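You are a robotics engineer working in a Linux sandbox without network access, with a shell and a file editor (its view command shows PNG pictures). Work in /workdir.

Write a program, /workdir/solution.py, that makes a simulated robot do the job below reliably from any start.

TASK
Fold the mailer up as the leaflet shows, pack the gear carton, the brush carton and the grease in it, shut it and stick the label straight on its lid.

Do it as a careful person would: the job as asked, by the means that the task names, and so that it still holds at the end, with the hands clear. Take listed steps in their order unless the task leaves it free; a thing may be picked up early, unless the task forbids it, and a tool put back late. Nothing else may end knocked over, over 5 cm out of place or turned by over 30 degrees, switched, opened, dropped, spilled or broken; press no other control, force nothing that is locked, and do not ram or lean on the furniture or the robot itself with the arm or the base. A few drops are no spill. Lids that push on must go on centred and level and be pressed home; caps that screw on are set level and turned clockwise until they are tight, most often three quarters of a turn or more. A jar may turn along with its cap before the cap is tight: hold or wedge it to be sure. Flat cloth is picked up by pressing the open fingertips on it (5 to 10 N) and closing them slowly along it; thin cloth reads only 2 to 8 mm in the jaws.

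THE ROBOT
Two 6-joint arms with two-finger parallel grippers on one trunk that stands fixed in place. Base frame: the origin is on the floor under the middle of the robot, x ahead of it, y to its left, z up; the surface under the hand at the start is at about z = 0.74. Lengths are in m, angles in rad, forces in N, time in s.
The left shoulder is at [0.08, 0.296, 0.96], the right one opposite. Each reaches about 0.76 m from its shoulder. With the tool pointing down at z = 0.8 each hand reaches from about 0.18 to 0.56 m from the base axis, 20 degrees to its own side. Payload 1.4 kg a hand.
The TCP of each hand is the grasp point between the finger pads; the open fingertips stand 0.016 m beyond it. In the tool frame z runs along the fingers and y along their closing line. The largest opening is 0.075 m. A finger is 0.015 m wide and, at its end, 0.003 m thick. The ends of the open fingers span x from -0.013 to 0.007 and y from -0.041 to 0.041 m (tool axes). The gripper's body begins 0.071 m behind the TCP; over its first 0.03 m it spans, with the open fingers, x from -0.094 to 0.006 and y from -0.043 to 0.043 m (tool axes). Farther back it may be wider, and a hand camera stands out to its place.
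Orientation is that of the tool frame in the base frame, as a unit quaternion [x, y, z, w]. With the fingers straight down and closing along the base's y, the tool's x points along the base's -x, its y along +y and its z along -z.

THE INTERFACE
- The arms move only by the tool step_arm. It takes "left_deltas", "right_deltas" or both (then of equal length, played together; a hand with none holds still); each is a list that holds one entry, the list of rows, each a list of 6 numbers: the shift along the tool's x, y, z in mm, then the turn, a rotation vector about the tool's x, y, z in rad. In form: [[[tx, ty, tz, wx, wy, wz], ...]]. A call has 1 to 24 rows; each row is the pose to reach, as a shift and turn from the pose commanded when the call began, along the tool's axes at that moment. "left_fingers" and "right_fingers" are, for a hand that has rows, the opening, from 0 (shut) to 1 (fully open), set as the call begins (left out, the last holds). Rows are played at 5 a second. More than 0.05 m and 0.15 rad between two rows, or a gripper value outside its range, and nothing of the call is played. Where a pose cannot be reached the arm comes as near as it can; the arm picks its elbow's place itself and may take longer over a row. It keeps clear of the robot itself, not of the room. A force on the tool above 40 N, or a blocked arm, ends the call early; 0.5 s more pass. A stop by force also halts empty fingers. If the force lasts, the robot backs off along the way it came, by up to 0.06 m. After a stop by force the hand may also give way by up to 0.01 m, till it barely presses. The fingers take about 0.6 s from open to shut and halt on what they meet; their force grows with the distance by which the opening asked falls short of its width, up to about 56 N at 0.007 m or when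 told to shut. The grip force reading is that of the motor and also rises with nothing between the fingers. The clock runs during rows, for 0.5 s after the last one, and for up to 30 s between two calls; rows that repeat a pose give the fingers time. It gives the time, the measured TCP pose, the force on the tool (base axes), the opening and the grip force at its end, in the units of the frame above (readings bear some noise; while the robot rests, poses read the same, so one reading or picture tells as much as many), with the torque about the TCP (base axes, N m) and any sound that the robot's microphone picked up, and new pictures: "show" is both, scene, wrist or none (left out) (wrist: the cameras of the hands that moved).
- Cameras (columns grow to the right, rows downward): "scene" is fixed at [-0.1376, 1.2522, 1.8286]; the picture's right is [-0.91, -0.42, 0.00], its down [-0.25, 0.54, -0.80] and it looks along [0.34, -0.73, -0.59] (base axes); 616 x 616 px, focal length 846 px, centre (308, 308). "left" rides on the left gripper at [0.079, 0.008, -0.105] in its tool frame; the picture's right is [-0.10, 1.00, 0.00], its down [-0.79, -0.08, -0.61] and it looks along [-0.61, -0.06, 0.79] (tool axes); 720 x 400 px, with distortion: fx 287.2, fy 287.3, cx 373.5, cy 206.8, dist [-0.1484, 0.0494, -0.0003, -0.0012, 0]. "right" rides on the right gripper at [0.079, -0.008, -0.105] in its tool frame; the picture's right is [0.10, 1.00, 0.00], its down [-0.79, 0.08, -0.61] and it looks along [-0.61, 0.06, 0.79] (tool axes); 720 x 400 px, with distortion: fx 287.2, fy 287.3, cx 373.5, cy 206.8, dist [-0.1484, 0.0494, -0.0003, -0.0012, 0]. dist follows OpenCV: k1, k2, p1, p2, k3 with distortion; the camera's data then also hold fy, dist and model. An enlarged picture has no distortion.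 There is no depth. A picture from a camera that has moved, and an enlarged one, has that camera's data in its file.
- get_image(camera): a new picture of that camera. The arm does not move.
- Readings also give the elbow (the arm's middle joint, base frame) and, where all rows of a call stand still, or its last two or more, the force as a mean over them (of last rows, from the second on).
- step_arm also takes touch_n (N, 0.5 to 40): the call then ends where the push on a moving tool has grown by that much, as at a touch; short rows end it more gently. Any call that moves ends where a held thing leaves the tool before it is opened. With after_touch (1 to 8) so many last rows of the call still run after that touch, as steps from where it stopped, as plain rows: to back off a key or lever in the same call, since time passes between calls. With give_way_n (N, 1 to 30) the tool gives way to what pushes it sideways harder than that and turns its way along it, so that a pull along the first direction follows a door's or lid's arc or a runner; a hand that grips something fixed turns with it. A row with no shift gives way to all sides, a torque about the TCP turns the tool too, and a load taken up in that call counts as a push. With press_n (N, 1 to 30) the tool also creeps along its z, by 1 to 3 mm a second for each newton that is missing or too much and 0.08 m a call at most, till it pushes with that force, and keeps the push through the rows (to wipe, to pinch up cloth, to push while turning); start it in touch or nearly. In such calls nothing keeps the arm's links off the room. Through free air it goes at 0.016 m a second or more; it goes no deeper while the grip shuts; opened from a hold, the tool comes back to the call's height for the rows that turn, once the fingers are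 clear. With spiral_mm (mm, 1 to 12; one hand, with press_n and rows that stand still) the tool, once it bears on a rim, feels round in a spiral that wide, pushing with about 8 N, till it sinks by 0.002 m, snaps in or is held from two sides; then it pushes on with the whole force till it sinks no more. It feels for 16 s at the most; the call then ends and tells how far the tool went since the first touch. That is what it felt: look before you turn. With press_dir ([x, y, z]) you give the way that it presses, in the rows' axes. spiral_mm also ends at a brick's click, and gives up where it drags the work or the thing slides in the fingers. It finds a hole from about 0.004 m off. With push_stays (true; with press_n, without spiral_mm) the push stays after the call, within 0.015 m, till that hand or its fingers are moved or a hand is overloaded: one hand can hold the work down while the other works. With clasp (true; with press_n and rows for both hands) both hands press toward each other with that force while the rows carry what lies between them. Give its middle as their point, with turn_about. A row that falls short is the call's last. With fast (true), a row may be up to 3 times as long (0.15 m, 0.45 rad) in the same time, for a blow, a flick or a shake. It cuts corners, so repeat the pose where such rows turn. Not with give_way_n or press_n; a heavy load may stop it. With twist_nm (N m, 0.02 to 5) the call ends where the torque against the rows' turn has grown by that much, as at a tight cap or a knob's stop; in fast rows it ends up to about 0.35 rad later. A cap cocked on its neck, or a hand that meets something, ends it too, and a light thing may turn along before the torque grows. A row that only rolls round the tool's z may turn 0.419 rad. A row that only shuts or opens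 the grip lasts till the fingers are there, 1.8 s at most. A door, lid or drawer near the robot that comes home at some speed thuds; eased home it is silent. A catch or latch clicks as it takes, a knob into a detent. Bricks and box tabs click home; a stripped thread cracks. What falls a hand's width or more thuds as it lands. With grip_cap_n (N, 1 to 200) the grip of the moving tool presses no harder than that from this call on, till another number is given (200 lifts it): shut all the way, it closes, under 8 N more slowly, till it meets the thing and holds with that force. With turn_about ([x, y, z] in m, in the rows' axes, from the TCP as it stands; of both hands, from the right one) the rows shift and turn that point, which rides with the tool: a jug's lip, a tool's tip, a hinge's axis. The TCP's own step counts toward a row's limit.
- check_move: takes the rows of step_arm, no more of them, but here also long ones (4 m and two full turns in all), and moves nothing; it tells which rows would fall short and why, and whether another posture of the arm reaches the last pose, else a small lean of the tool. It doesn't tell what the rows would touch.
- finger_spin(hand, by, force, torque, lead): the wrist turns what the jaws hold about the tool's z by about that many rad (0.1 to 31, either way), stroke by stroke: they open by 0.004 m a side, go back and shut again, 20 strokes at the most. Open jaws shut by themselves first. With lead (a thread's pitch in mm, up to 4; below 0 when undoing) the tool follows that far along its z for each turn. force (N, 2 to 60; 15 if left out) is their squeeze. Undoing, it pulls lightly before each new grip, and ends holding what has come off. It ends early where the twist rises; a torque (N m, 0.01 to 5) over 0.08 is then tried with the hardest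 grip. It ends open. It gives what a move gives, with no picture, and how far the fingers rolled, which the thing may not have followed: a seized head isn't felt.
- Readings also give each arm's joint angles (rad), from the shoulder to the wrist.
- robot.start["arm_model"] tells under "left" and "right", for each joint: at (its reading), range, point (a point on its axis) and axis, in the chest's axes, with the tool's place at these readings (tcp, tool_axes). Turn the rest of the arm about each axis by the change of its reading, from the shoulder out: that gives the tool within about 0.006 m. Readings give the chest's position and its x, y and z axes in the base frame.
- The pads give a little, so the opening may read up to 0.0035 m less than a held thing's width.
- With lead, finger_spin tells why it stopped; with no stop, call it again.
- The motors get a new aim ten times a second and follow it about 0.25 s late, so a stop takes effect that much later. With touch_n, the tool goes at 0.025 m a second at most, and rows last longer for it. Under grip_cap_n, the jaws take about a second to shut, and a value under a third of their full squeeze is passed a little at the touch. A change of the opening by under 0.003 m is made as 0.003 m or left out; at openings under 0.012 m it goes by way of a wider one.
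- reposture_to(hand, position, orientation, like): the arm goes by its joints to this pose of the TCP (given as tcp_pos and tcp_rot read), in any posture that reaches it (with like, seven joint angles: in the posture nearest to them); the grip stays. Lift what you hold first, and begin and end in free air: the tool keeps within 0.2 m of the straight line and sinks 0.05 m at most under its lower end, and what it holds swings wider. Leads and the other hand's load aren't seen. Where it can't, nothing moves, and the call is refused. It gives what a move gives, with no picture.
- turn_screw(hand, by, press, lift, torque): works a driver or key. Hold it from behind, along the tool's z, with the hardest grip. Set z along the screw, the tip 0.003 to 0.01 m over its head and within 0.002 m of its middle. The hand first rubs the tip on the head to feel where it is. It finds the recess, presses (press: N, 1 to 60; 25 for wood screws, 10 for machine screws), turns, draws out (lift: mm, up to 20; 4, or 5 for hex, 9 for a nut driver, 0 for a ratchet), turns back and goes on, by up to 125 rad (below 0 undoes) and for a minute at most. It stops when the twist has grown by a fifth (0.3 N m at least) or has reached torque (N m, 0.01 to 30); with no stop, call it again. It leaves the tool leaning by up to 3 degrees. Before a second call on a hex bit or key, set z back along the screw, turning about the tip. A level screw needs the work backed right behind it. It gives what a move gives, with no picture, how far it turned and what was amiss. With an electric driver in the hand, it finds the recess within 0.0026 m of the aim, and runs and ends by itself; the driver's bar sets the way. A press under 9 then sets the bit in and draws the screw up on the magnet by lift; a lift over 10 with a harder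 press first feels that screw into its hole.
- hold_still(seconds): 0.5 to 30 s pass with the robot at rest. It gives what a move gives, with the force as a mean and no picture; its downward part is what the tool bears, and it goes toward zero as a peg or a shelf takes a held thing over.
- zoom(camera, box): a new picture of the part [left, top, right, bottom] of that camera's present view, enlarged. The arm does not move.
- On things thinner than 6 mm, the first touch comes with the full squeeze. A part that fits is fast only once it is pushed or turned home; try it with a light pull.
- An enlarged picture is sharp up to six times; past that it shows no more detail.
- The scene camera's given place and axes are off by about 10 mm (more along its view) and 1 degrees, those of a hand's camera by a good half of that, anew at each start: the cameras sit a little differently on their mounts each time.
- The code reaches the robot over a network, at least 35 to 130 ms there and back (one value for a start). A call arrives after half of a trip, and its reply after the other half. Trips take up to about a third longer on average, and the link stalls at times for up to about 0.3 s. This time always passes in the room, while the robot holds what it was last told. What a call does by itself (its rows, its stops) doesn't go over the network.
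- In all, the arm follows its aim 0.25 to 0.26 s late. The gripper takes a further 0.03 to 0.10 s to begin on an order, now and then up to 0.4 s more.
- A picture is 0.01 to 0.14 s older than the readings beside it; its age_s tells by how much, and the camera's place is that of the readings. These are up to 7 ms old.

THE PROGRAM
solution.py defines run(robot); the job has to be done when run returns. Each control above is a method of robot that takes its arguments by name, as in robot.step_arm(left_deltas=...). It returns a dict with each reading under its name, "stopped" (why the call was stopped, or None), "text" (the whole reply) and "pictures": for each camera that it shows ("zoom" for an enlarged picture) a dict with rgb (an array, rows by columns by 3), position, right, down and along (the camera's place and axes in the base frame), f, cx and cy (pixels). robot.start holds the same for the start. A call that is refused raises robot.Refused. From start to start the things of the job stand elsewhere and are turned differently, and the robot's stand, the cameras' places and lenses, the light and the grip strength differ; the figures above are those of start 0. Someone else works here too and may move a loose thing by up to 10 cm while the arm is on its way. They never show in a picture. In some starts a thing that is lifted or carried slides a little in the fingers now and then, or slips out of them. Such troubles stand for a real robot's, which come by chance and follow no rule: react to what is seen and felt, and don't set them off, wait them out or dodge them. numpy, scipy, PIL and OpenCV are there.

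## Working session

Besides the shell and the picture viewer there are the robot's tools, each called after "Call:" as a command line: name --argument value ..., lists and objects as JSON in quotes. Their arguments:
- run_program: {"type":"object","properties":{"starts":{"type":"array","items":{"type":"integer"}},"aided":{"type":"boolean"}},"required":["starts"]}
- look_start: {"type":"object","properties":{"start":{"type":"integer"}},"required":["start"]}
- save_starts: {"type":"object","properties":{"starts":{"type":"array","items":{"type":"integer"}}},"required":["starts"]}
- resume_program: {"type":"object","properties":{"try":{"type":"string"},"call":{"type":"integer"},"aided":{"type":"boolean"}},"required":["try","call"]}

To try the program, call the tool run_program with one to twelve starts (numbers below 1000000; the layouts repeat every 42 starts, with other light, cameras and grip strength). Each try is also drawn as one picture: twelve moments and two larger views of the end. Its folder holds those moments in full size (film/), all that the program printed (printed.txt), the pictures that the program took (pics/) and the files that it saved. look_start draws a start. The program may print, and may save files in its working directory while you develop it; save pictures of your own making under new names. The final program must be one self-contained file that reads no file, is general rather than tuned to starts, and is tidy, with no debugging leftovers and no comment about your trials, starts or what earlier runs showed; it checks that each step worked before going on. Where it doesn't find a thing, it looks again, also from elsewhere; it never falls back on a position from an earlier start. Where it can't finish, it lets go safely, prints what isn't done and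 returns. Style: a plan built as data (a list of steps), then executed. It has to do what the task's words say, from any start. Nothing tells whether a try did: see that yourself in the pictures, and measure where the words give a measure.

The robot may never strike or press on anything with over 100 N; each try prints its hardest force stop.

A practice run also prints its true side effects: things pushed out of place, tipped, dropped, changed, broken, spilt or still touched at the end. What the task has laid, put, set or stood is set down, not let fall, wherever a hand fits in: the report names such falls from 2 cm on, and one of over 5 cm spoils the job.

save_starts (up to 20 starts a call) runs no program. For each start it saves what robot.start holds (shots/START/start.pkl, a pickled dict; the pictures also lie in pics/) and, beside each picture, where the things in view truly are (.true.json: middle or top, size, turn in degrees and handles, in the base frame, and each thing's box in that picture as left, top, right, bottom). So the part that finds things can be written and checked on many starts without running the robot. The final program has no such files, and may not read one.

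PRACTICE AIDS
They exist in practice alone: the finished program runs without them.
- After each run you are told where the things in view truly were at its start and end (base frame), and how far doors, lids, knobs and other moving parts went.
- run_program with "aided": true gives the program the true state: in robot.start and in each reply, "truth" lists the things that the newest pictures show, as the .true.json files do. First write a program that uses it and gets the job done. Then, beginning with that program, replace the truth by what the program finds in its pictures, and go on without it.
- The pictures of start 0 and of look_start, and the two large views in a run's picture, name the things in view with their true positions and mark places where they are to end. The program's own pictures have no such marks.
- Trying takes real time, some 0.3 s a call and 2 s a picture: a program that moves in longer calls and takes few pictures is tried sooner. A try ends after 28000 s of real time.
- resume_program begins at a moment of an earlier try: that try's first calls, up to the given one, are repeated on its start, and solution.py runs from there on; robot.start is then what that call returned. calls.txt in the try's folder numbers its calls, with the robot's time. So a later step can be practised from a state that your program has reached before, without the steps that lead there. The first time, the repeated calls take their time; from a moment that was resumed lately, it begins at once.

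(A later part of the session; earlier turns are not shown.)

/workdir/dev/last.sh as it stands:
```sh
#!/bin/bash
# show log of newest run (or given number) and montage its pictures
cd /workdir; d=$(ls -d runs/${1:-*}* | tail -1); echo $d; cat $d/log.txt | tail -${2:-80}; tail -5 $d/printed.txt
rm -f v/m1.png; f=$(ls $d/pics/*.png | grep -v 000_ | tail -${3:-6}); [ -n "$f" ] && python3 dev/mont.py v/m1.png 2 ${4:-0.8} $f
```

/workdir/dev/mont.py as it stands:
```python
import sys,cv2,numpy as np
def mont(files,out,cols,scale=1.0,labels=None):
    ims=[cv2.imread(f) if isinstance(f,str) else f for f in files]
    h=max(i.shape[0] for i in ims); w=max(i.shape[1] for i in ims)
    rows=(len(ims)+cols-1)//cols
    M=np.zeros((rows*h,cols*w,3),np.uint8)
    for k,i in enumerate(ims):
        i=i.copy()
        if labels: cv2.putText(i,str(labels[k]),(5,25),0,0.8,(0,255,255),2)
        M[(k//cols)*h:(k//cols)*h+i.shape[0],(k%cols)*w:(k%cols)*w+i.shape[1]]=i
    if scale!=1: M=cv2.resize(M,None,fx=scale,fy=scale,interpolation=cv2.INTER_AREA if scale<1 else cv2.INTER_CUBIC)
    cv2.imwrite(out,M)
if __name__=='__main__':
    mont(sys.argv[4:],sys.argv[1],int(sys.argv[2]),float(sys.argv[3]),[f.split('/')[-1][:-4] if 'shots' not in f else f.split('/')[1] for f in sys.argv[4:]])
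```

Call:
resume_program --try "033_start25" --call 54 --aided true

```text
start 25: the program crashed; ended at 296 s after 70 calls; force stops 0; side effects: sp box front is still touched; sp box left inner is still touched; picture: runs/034_start25/film.png
truly, at the start (base frame, m): mailer middle [0.378, 0.029, 0.741], turned -98.0 degrees; gear carton middle [0.332, 0.429, 0.75], turned 99.0 degrees; mailer inside top [0.382, 0.028, 0.743], turned -98.0 degrees; brush carton middle [0.478, 0.304, 0.749], turned 145.0 degrees; grease middle [0.57, 0.261, 0.75], turned 3.0 degrees; label middle [0.486, -0.283, 0.815], turned -114.0 degrees; label feeder middle [0.525, -0.3, 0.777], turned -114.0 degrees; mailer right inner wall middle [0.351, -0.156, 0.741], turned to 0.0 degrees (shut 90.0, open 0.0); mailer right wall top middle [0.356, -0.124, 0.741], turned to 0.0 degrees (shut 90.0, open 0.0); mailer right outer wall middle [0.361, -0.092, 0.741], turned to -0.0 degrees (shut 90.0, open 0.0); mailer right front ear middle [0.278, -0.072, 0.741], turned to -0.0 degrees (shut 90.0, open 0.0); mailer right back ear middle [0.445, -0.097, 0.741], turned to 0.0 degrees (shut 90.0, open 0.0); mailer left inner wall middle [0.405, 0.214, 0.741], turned to 0.0 degrees (shut 90.0, open 0.0); mailer right lid wing middle [0.532, -0.098, 0.741], turned to 0.0 degrees (shut 90.0, open 0.0)
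truly, at the end (base frame, m): mailer middle [0.423, 0.015, 0.742], turned -89.0 degrees; gear carton middle [0.332, 0.429, 0.75], turned 99.0 degrees; mailer inside top [0.427, 0.015, 0.743], turned -89.0 degrees; grease middle [0.57, 0.261, 0.75], turned 3.0 degrees; label middle [0.485, -0.283, 0.815], turned -114.0 degrees; mailer left inner wall middle [0.422, 0.101, 0.808], turned to 69.3 degrees (shut 90.0, open 0.0); mailer left wall top middle [0.421, 0.13, 0.799], turned to 31.4 degrees (shut 90.0, open 0.0); mailer right front ear middle [0.394, -0.081, 0.769], turned to 77.9 degrees (shut 90.0, open 0.0); mailer left outer wall middle [0.421, 0.119, 0.769], turned to 67.5 degrees (shut 90.0, open 0.0); mailer left front ear middle [0.39, 0.105, 0.77], turned to 88.0 degrees (shut 90.0, open 0.0); mailer front wall middle [0.367, 0.014, 0.771], turned to 90.1 degrees (shut 90.0, open 0.0); mailer left back ear middle [0.464, 0.11, 0.776], turned to 80.1 degrees (shut 90.0, open 0.0); mailer right outer wall middle [0.426, -0.107, 0.742], turned to 0.7 degrees (shut 90.0, open 0.0); mailer left lid wing middle [0.514, 0.12, 0.85], turned to 0.2 degrees (shut 90.0, open 0.0); mailer right back ear middle [0.469, -0.08, 0.776], turned to 75.9 degrees (shut 90.0, open 0.0); mailer right wall top middle [0.427, -0.14, 0.742], turned to 0.6 degrees (shut 90.0, open 0.0)
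truly, parts that move: mailer right inner wall turns from 90 (shut) to 0 (open) degrees: 0 at the start, 0 to 0.4 on the way, 0.4 at the end; mailer right wall top turns from 90 (shut) to 0 (open) degrees: 0 at the start, -0.3 to 0.6 on the way, 0.6 at the end; mailer right outer wall turns from 90 (shut) to 0 (open) degrees: -0 at the start, -0.1 to 3.5 on the way, 0.7 at the end; mailer right front ear turns from 90 (shut) to 0 (open) degrees: -0 at the start, -16.8 to 138.1 on the way, 77.9 at the end; mailer right back ear turns from 90 (shut) to 0 (open) degrees: 0 at the start, -6.7 to 136.1 on the way, 75.9 at the end; mailer left inner wall turns from 90 (shut) to 0 (open) degrees: 0 at the start, 0 to 110.1 on the way, 69.3 at the end; mailer right lid wing turns from 90 (shut) to 0 (open) degrees: 0 at the start, 0 to 0.3 on the way, 0.3 at the end; mailer back wall turns from 90 (shut) to 0 (open) degrees: 26 at the start, 26 to 79.3 on the way, 68.8 at the end
Traceback (most recent call last):
  File "solution.py", line 1188, in run
    play(job,roll_side_moves(job.angles,s)); peek(job,'left'); job.shot(0.35)
    ~~~~^^^^^^^^^^^^^^^^^^^^^^^^^^^^^^^^^^^
  File "solution.py", line 820, in play
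    go(job, move.paths, move.pace, move.fingers, **move.options)
    ~~^^^^^^^^^^^^^^^^^^^^^^^^^^^^^^^^^^^^^^^^^^^^^^^^^^^^^^^^^^
  File "solution.py", line 815, in go
    return job.rig.move({name: to_world(job, path) for name, path in paths.items()}, pace, fingers, **options)
           ~~~~~~~~~~~~^^^^^^^^^^^^^^^^^^^^^^^^^^^^^^^^^^^^^^^^^^^^^^^^^^^^^^^^^^^^^^^^^^^^^^^^^^^^^^^^^^^^^^^
  File "solution.py", line 618, in move
    raise Failed(reply["stopped"] or "a hand fell short of its path")
<run_path>.Failed: stopped in row 4 (left hand): the held thing left the tool; the commanded pose is now the measured one
```

```bash
cd /workdir && dev/last.sh "" 80 6 0.7 | cut -c1-190
```

```text
runs/034_start25
. R [210 -26 145] m [0 -4 -5] F [-0.4 0.1 -2. ] w 36 raw [0, 5] | box [0 0 0] 1 0 rfe=-4 lid=4 front=83
. R [51 -65 68] m [1 3 -1] F [0.1 0. 0.1] w 32 raw [1, 1] | box [0 0 0] 1 0 rfe=-4 front=83 back=79 lid=4 lfe=-4
. R [51 -63 37] m [1 1 0] F [0.2 0. 0.1] w 32 raw [1, 1] | box [0 0 0] 1 0 rfe=-4 front=83 back=79 lid=4 lfe=-4
. R [51 -58 37] m [1 2 0] F [0.2 0.1 0. ] w 3 raw [0, 3] | box [-2 -4 1] 1 0 rfe=-4 front=90 back=77 lid=4 lfe=-4
. R [51 -58 37] m [1 2 0] F [-0. 0.3 -8.3] w 3 raw [1, 9] | box [-2 -4 1] 0 0 rfe=-4 front=91 back=77 lid=4 lfe=-4
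moved R [51 -59 37] m [1 2 0] F [0.1 0.2 0.2] w 3 raw [1, 2] | box [-1 -3 1] 1 0 rfe=-4 front=90 back=75 lid=3 lfe=-4
. R [51 -59 37] m [1 2 0] F [0.1 0.2 0.1] w 3 raw [1, 2] | box [-1 -3 1] 1 0 rfe=-4 front=90 back=75 lid=3 lfe=-4
. R [52 -58 37] m [0 2 0] F [0.2 -0.1 0.5] w 28 raw [1, 1] | box [-1 -3 1] 0 0 rfe=-4 front=83 back=75 lid=3 lfe=-4
. R [51 -56 115] m [1 -1 2] F [0.2 -0.1 0.7] w 28 raw [1, 1] | box [-1 -3 1] 0 0 rfe=-4 front=83 lid=3 back=75
. R [211 -30 139] m [-1 0 1] F [-0.1 -0. 0.2] w 28 raw [1, 4] | box [-1 -3 1] 0 0 rfe=-4 lid=3 front=83
posed raw [1, 4] | box [0 0 0] 0 0 rfe=-4 lid=3 front=83
. R [122 -3 17] m [0 3 -3] F [0. 0.1 -0.9] w 52 raw [1, 1] | box [0 0 0] 0 0 rfe=-4 front=83 back=75 lid=3
. R [125 -4 5] m [-2 4 0] F [-0.3 0. -15.1] w 51 raw [1, 17] | box [0 0 0] 0 0 rfe=-4 front=83 back=75 lid=3
. L [-211 -29 141] m [1 -1 -1] F [0.4 0.3 -1.3] w 0 raw [4, 17] | box [0 0 0] 0 0 rfe=-4 front=83 back=75 lfe=-4
. L [-127 88 31] m [0 0 -1] F [-0.1 -0.2 0.1] w 0 raw [4, 17] | box [0 0 0] 0 0 rfe=-4
. L [-63 44 41] m [1 -5 -2] F [0.4 0.3 0.1] w 0 raw [2, 17] | box [0 0 0] 0 0 lbe=137 rfe=-4 back=67
. L [-137 21 85] m [1 1 0] F [0.7 0.3 -0.5] w 0 raw [4, 18] | box [0 0 0] 0 0 rfe=-4 lbe=79
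. L [-128 -86 31] m [3 -2 1] F [0.6 -0.1 -0.7] w 0 raw [1, 18] | box [0 0 0] 0 0 lfe=-4 rfe=-4
. L [-67 -34 36] m [2 3 2] F [0.3 -0.9 0.7] w 0 raw [1, 18] | box [0 0 0] 0 0 lfe=138 rfe=-4 front=72 lbe=79
. L [-135 -18 84] m [0 0 -1] F [0.1 0.1 -0.6] w 0 raw [5, 17] | box [0 0 0] 0 0 rfe=-4 lfe=79 lbe=79
. L [-210 -29 140] m [0 -1 0] F [0.1 -0. -0.2] w 0 raw [4, 16] | box [0 0 0] 0 0 rfe=-4 front=72 back=67
. R [122 0 12] m [1 0 2] F [0.2 0.1 0.4] w 52 raw [1, 1] | box [0 0 0] 1 0 rfe=-4 front=72 back=67
. R [122 -1 87] m [0 1 -2] F [-0.1 0.2 -0.8] w 52 raw [2, 1] | box [0 0 0] 1 0 rfe=-4 lid=3 front=72 back=67
. R [211 -30 140] m [-1 0 0] F [0. -0. 0.1] w 52 raw [2, 2] | box [0 0 0] 1 0 rfe=-4 lfe=79
. L [-121 1 13] m [-1 -1 0] F [-0.3 -0. 0.3] w 52 raw [1, 1] | box [0 0 0] 1 0 lfe=79 lbe=79 front=72 back=67 rfe=-4
. L [-125 -1 4] m [2 1 2] F [0.1 -0.3 -14.2] w 52 raw [13, 1] | box [0 0 0] 0 0 lfe=79 lbe=79 front=72 back=67 rfe=-4
. R [212 -30 140] m [-2 0 0] F [-0. -0. 0.] w 52 raw [14, 2] | box [0 0 0] 0 0 lfe=79 lbe=79 front=72 back=67 rfe=-4
. R [128 89 30] m [-1 -1 1] F [-0.5 -0.3 0.9] w 0 raw [15, 8] | box [0 0 0] 0 0 lfe=79 lbe=79
. R [61 42 42] m [0 -1 -3] F [-0.9 0.9 -1.1] w 0 raw [15, 2] | box [0 0 0] 0 0 rbe=136 lfe=79 lbe=79 back=68
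. R [136 20 83] m [0 1 2] F [0.7 -0.4 0.8] w 0 raw [14, 2] | box [0 0 0] 0 0 lfe=79 lbe=79 rbe=76
. R [127 -90 31] m [-1 2 1] F [0.1 0.2 0.4] w 0 raw [14, 1] | box [0 0 0] 0 0 rfe=-4 lfe=79 lbe=79
. R [67 -33 36] m [-1 4 2] F [-0.3 -0.6 0.3] w 0 raw [14, 1] | box [0 0 0] 0 0 rfe=136 lfe=79 lbe=79 front=72 rbe=76
. R [137 -18 82] m [-2 1 1] F [-0.2 -0.1 0.3] w 0 raw [15, 1] | box [0 0 0] 0 0 lfe=79 lbe=79 rfe=78 rbe=76
. R [211 -30 139] m [-1 0 1] F [0.2 -0.2 0.9] w 0 raw [15, 1] | box [0 0 0] 0 0 lfe=79 lbe=79 front=72 back=68
. L [-121 1 13] m [-1 -1 0] F [-0. 0.1 0.1] w 52 raw [2, 1] | box [0 0 0] 1 0 lfe=79 lbe=79 front=72 back=68
. L [-122 0 87] m [0 0 -1] F [0.4 0.4 -1. ] w 52 raw [1, 1] | box [0 0 0] 1 0 lfe=79 lbe=79 front=72 lid=3 back=68
. L [-211 -31 141] m [1 1 -1] F [0.2 0.1 -0.4] w 52 raw [1, 1] | box [0 0 0] 1 0 lfe=79 rfe=78
ears raw [2, 1] | box [0 0 0] 1 0 lfe=79 lbe=79 rfe=78
## ck ears call 103 t 253.3
. R [53 -64 68] m [-1 1 -1] F [-0.3 0.2 -0.8] w 32 raw [1, 1] | box [0 0 0] 1 0 rfe=78 front=72 rbe=76 back=68 lfe=79 lid=3
. R [53 -66 37] m [-1 3 0] F [0.4 -0.1 0.7] w 32 raw [1, 1] | box [0 0 0] 1 0 rfe=78 front=72 rbe=76 back=68 lfe=79 lid=3
. R [52 -59 37] m [0 2 0] F [0.1 0.1 0.1] w 3 raw [2, 2] | box [-3 -4 1] 1 0 rfe=78 front=90 rbe=76 back=69 lfe=79 lid=3
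. R [53 -59 38] m [-1 2 -1] F [-0.3 0.2 -8.6] w 3 raw [1, 10] | box [-2 -4 1] 0 0 rfe=78 front=90 rbe=76 back=69 lfe=79 lid=3
. L [-209 -31 140] m [-1 1 0] F [-0.3 0.1 0.1] w 52 raw [1, 9] | box [-2 -4 1] 1 0 rfe=78 front=90 rbe=76 back=69 lfe=79
## ck taken call 108 t 265.2
. L [-230 0 64] m [-1 0 0] F [-1.1 -1.3 1.2] w 0 raw [1, 9] | box [-2 -4 1] 0 0 rfe=78 front=90 rbe=76 back=69
. R [57 -58 50] m [-1 2 1] F [-0.1 0.2 0.1] w 3 raw [1, 2] | box [0 -3 1] 14 7 rfe=78 front=86 ro=4 rbe=76 back=69
. L [-212 0 25] m [2 0 0] F [0.8 0.4 -0.8] w 0 raw [2, 1] | box [0 -3 1] 14 7 rfe=78 front=86 ro=4 rbe=76 lfe=79 lbe=78
. R [56 -58 38] m [-4 1 -1] F [-0.7 0.2 -9.2] w 3 L [-206 1 26] m [1 -1 -1] F [1.6 0.3 -0.1] w 0 raw [2, 9] | box [3 -2 0] 1 0 li=5 rfe=78 front=90 lt=6 lo=10 rbe=76 lfe=79 lbe=78
. L [-96 3 110] m [0 -3 -2] F [0.8 -0.7 0.1] w 0 raw [4, 8] | box [3 -2 0] 0 0 li=8 rfe=78 lt=22 front=90 lo=75 lfe=88 lbe=83 rbe=76
. L [-130 4 104] m [1 -1 -1] F [0.5 0.1 -0.6] w 50 raw [2, 9] | box [3 -2 0] 0 0 li=5 rfe=78 lt=18 front=90 lo=74 lbe=83 lfe=88 rbe=76
. L [-81 4 92] m [-6 -1 -4] F [0.6 0.5 -2.7] w 50 raw [3, 10] | box [3 -2 0] 0 0 li=13 lt=38 rfe=78 front=90 lo=90 lfe=90 lbe=95 rbe=76
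. L [-72 5 59] m [-3 -3 -5] F [-0.7 0.5 -3.6] w 50 raw [4, 9] | box [3 -2 0] 0 0 lt=52 li=48 rfe=78 lo=90 lfe=90 lbe=98 front=90 rbe=76
. L [-75 5 51] m [0 -3 -7] F [-0.3 1.2 -5.3] w 42 raw [5, 9] | box [3 -2 0] 0 0 lt=43 li=74 lo=90 rfe=78 lfe=90 lbe=94 front=90 rbe=76
. L [-76 6 48] m [-2 -3 -14] F [1.6 3.8 -9.6] w 34 raw [9, 10] | box [3 -2 0] 0 0 lt=36 li=88 lo=90 rfe=78 lfe=90 lbe=94 front=90 rbe=76
. L [-80 6 48] m [-3 -3 -20] F [2. 5.7 -12.6] w 25 raw [14, 9] | box [3 -2 0] 0 0 lt=25 li=107 lo=90 rfe=78 lfe=91 lbe=92 front=90 rbe=76
. L [-81 7 49] m [-9 -4 -24] F [1.9 7.1 -13.9] w 25 raw [14, 9] | box [3 -2 0] 0 0 lt=23 li=109 lo=90 rfe=78 lfe=90 lbe=90 front=90 rbe=76
. L [-81 7 48] m [-9 -4 -23] F [1.9 6.9 -19.5] w 25 raw [20, 9] | box [3 -2 0] 0 0 lt=23 li=110 lo=89 rfe=78 lfe=90 lbe=89 front=90 rbe=76
. L [-78 7 43] m [-11 -5 -18] F [0.6 4.7 -9.7] w 31 raw [10, 10] | box [3 -2 0] 0 0 lt=28 li=106 lo=89 lfe=90 rfe=78 lbe=89 front=90 rbe=76
    return job.rig.move({name: to_world(job, path) for name, path in paths.items()}, pace, fingers, **options)
           ~~~~~~~~~~~~^^^^^^^^^^^^^^^^^^^^^^^^^^^^^^^^^^^^^^^^^^^^^^^^^^^^^^^^^^^^^^^^^^^^^^^^^^^^^^^^^^^^^^^
  File "solution.py", line 618, in move
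    raise Failed(reply["stopped"] or "a hand fell short of its path")
<run_path>.Failed: stopped in row 4 (left hand): the held thing left the tool; the commanded pose is now the measured one
```

View /workdir/v/m1.png

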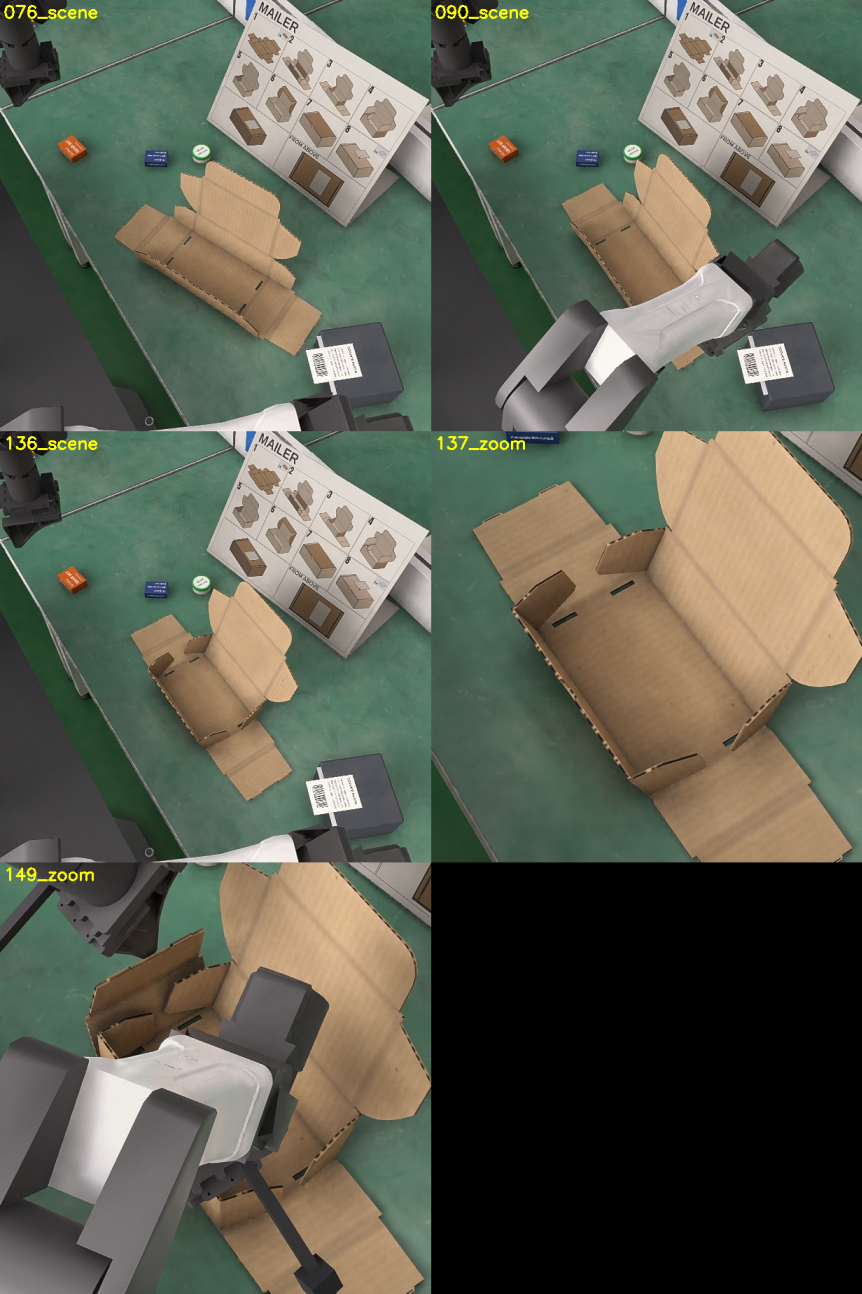

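```bash
cd /workdir; ls; wc -l src/*.py dev/*.py; cat src/a_math.py src/b_card.py
```

```text
__pycache__
dev
pics
runs
shots
solution.py
src
start0
v
   108 src/a_math.py
   102 src/b_card.py
   153 src/c_view.py
   268 src/d_arm.py
   114 src/e_calib.py
    47 src/f_hand.py
   116 src/g_fold.py
    36 src/h_walls.py
    82 src/i_sides.py
    30 dev/base0.py
    38 dev/bot1.py
    23 dev/coll.py
    66 dev/dry.py
    18 dev/e1.py
    60 dev/e1_old.py
    25 dev/e2.py
    17 dev/e_tilt.py
    18 dev/geo.py
    65 dev/harness.py
    53 dev/job.py
    37 dev/k0.py
   108 dev/kin.py
    17 dev/lay.py
     6 dev/lib.py
    26 dev/lib0.py
    14 dev/mont.py
    13 dev/outl.py
    24 dev/rect.py
    10 dev/survey.py
    13 dev/t1.py
    11 dev/t10.py
    24 dev/t2.py
    84 dev/t3.py
    10 dev/t4.py
    14 dev/t5.py
    15 dev/t6.py
    20 dev/t7.py
    16 dev/t8.py
    15 dev/t9.py
    26 dev/truth.py
    96 dev/vis0.py
  2038 total
import time

import cv2
import numpy as np
from scipy.spatial.transform import Rotation

MM = 1e-3
HANDS = ("left", "right")
UP = np.array([0.0, 0.0, 1.0])
BENCH = 0.74


# ---------------------------------------------------------------- poses

def turn(vector):
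    """Rotation matrix of a rotation vector."""
    return cv2.Rodrigues(np.asarray(vector, float))[0]


def rotvec(matrix):
    return Rotation.from_matrix(matrix).as_rotvec()


def pose(position=(0, 0, 0), rotation=None):
    out = np.eye(4)
    out[:3, 3] = position
    if rotation is not None:
        out[:3, :3] = rotation
    return out


def inverse(frame):
    return pose(-frame[:3, :3].T @ frame[:3, 3], frame[:3, :3].T)


def apply(frame, points):
    return np.asarray(points, float) @ frame[:3, :3].T + frame[:3, 3]


def nudge(six):
    """Pose made of a shift and a rotation vector."""
    return pose(six[:3], turn(six[3:]))


def twist(frame):
    return np.r_[frame[:3, 3], rotvec(frame[:3, :3])]


def hinge(point, axis, angle):
    rotation = turn(np.asarray(axis, float) * angle)
    return pose(point - rotation @ point, rotation)


def blend(a, b, share):
    step = rotvec(a[:3, :3].T @ b[:3, :3])
    return pose(a[:3, 3] + share * (b[:3, 3] - a[:3, 3]), a[:3, :3] @ turn(step * share))


def unit(vector):
    vector = np.asarray(vector, float)
    return vector / np.linalg.norm(vector, axis=-1, keepdims=True)


def flat_pose(x, y, yaw, z=0.0):
    return pose([x, y, z], turn(UP * yaw))


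def heading(frame):
    return np.arctan2(frame[1, 0], frame[0, 0])


def wrap(angle, period=2 * np.pi):
    return (angle + period / 2) % period - period / 2


class Chain:
    """Kinematics of one arm in the base frame."""

    def __init__(self, model, chest):
        self.used = [k for k, axis in enumerate(model["axis"]) if np.any(axis)]
        self.axis = unit(np.array(model["axis"])[self.used] @ chest[:3, :3].T)
        self.point = apply(chest, np.array(model["point"])[self.used])
        self.at = np.array(model["at"])[self.used]
        self.low, self.high = np.array(model["range"])[self.used].T
        u, _, vt = np.linalg.svd(np.array(model["tool_axes"]).T)
        self.tool = chest @ pose(model["tcp"], u @ vt)

    def forward(self, q):
        """Tool pose, and a point on and the direction of each joint's axis."""
        frame, points, axes = np.eye(4), [], []
        for point, axis, angle in zip(self.point, self.axis, q - self.at):
            points.append(apply(frame, point))
            axes.append(frame[:3, :3] @ axis)
            frame = frame @ hinge(point, axis, angle)
        return frame @ self.tool, np.array(points), np.array(axes)

    def solve(self, target, q):
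        """Joint angles near q for a tool pose, and their distance from the joints' ends."""
        q = np.array(q, float)
        for _ in range(40):
            tool, points, axes = self.forward(q)
            error = np.r_[target[:3, 3] - tool[:3, 3], 0.2 * rotvec(target[:3, :3] @ tool[:3, :3].T)]
            if np.linalg.norm(error) < 2e-5:
                return q, min((q - self.low).min(), (self.high - q).min())
            jacobian = np.vstack([np.cross(axes, tool[:3, 3] - points).T, 0.2 * axes.T])
            step = np.linalg.solve(jacobian.T @ jacobian + 1e-5 * np.eye(6), jacobian.T @ error)
            q += step * min(1.0, 0.4 / np.abs(step).max())
        return q, -1.0


# ---------------------------------------------------------------- the mailer's cutting pattern
# Box frame: x to the box's right, y from its front to its back, z up, origin in the middle of the floor panel.

CARD = 2.8 * MM
HALF_LENGTH, HALF_DEPTH, WALL = 93.2, 56.5, 58.0


def _mirror(points, sx=1, sy=1):
    points = [(sx * x, sy * y) for x, y in points]
    return points if sx * sy > 0 else points[::-1]


def _symmetric(right_half):
    return right_half + _mirror(right_half, sx=-1)


def _pattern():
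    """name: (parent, point on the crease, crease axis, outline), in mm, outlines anticlockwise."""
    notch = [(9.3 * np.sin(a), -113.9 + 9.3 * np.cos(a)) for a in np.linspace(0.15, np.pi / 2, 5)]
    ear = [(90, 59.4), (136.8, 59.4), (141, 63.6), (141, 96.4), (116.6, 110.3), (90, 112)]
    outer = [(93.2, -56.5), (97.5, -57.5), (151.3, -57.5), (151.3, 57.5), (97.5, 57.5), (93.2, 56.5)]
    top = [(151.3, -53.5), (158.1, -53.2), (158.1, 53.2), (151.3, 53.5)]
    tabs = [(212.3, -50.5), (212.3, -40.2), (215.2, -38.5), (215.2, -20.5), (212.3, -18.6)]
    inner = [(158.1, -53.2)] + tabs + _mirror(tabs, sy=-1) + [(158.1, 53.2)]
    wing = [(82.2, 117.1), (89.2, 118.2), (97.9, 122), (106.3, 128.4), (114.5, 137.8), (122.6, 149.2),
            (130.5, 163.1), (130.5, 199.9), (82.2, 217.3)]
    tuck = [(77.2, 224.2), (77.2, 253.2), (75.8, 261.9), (70.8, 269.4), (63.7, 274.1), (54.5, 275.5)]
    panels = {
        "floor": (None, None, None, _symmetric([(93.2, -56.5), (93.2, 56.5)])),
        "front": ("floor", (0, -56.5), (-1, 0), _symmetric(notch + [(90, -113.9), (90, -56.5)])),
        "back": ("floor", (0, 56.5), (1, 0), _symmetric([(90, 56.5), (90, 114.5)])),
        "lid": ("back", (0, 114.5), (1, 0), _symmetric([(82.2, 114.5), (82.2, 224.2)])),
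        "tuck": ("lid", (0, 224.2), (1, 0), _symmetric(tuck)),
    }
    for s, side in ((1, "right"), (-1, "left")):
        axis = (0, -s)
        panels[side + " front ear"] = ("front", (90 * s, 0), axis, _mirror(ear, s, -1))
        panels[side + " back ear"] = ("back", (90 * s, 0), axis, _mirror(ear, s))
        panels[side + " outer"] = ("floor", (93.2 * s, 0), axis, _mirror(outer, s))
        panels[side + " top"] = (side + " outer", (151.3 * s, 0), axis, _mirror(top, s))
        panels[side + " inner"] = (side + " top", (158.1 * s, 0), axis, _mirror(inner, s))
        panels[side + " wing"] = ("lid", (82.2 * s, 0), axis, _mirror(wing, s))
    return panels


PANELS = _pattern()
CREASES = [name for name in PANELS if name != "floor"]
SLOTS = [_mirror([(83.8, 17.8), (88.3, 17.8), (88.3, 41.3), (83.8, 41.3)], sx, sy)
         for sx in (1, -1) for sy in (1, -1)]


def panel_frames(angles):
    """For crease angles in degrees: each panel's map from the flat pattern to the box frame."""
    frames = {"floor": np.eye(4)}
    for name in CREASES:
        parent, point, axis, _ = PANELS[name]
        fold = hinge(np.r_[point, 0] * MM, np.r_[axis, 0], np.radians(angles.get(name, 0.0)))
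        frames[name] = frames[parent] @ fold
    return frames


def _inside(outline, points):
    """Which of these 2-D points lie within the polygon."""
    a = np.asarray(outline, float)
    b = np.roll(a, -1, 0)
    x, y = points[:, :1], points[:, 1:2]
    rise = np.where(b[:, 1] == a[:, 1], 1e-9, b[:, 1] - a[:, 1])
    crossing = ((a[:, 1] > y) != (b[:, 1] > y)) & (x < a[:, 0] + (y - a[:, 1]) * (b[:, 0] - a[:, 0]) / rise)
    return crossing.sum(1) % 2 == 1


def _edge_samples(outline, spacing):
    """Points along a polygon and their outward normals."""
    a = np.asarray(outline, float)
    points, normals = [], []
    for p, q in zip(a, np.roll(a, -1, 0)):
        count = int(np.linalg.norm(q - p) / spacing)
        for k in range(count):
            points.append(p + (q - p) * (k + 0.5) / count)
            normals.append(unit([q[1] - p[1], p[0] - q[0]]))
    return np.reshape(points, (-1, 2)), np.reshape(normals, (-1, 2))


def _blank_rim(spacing=4.0):
    """The flat blank's free edges, slots included, on its upper face."""
    points, normals = [], []
    for *_, outline in PANELS.values():
        p, n = _edge_samples(outline, spacing)
        free = ~np.any([_inside(other[3], p + gap * n) for other in PANELS.values() for gap in (1, 4, 7)], 0)
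        points.append(p[free])
        normals.append(n[free])
    for slot in SLOTS:
        p, n = _edge_samples(slot, spacing)
        points.append(p)
        normals.append(-n)
    points, normals = np.vstack(points), np.vstack(normals)
    return np.c_[points * MM, np.full(len(points), CARD / 2)], np.c_[normals, np.zeros(len(points))]


RIM_POINTS, RIM_NORMALS = _blank_rim()
```

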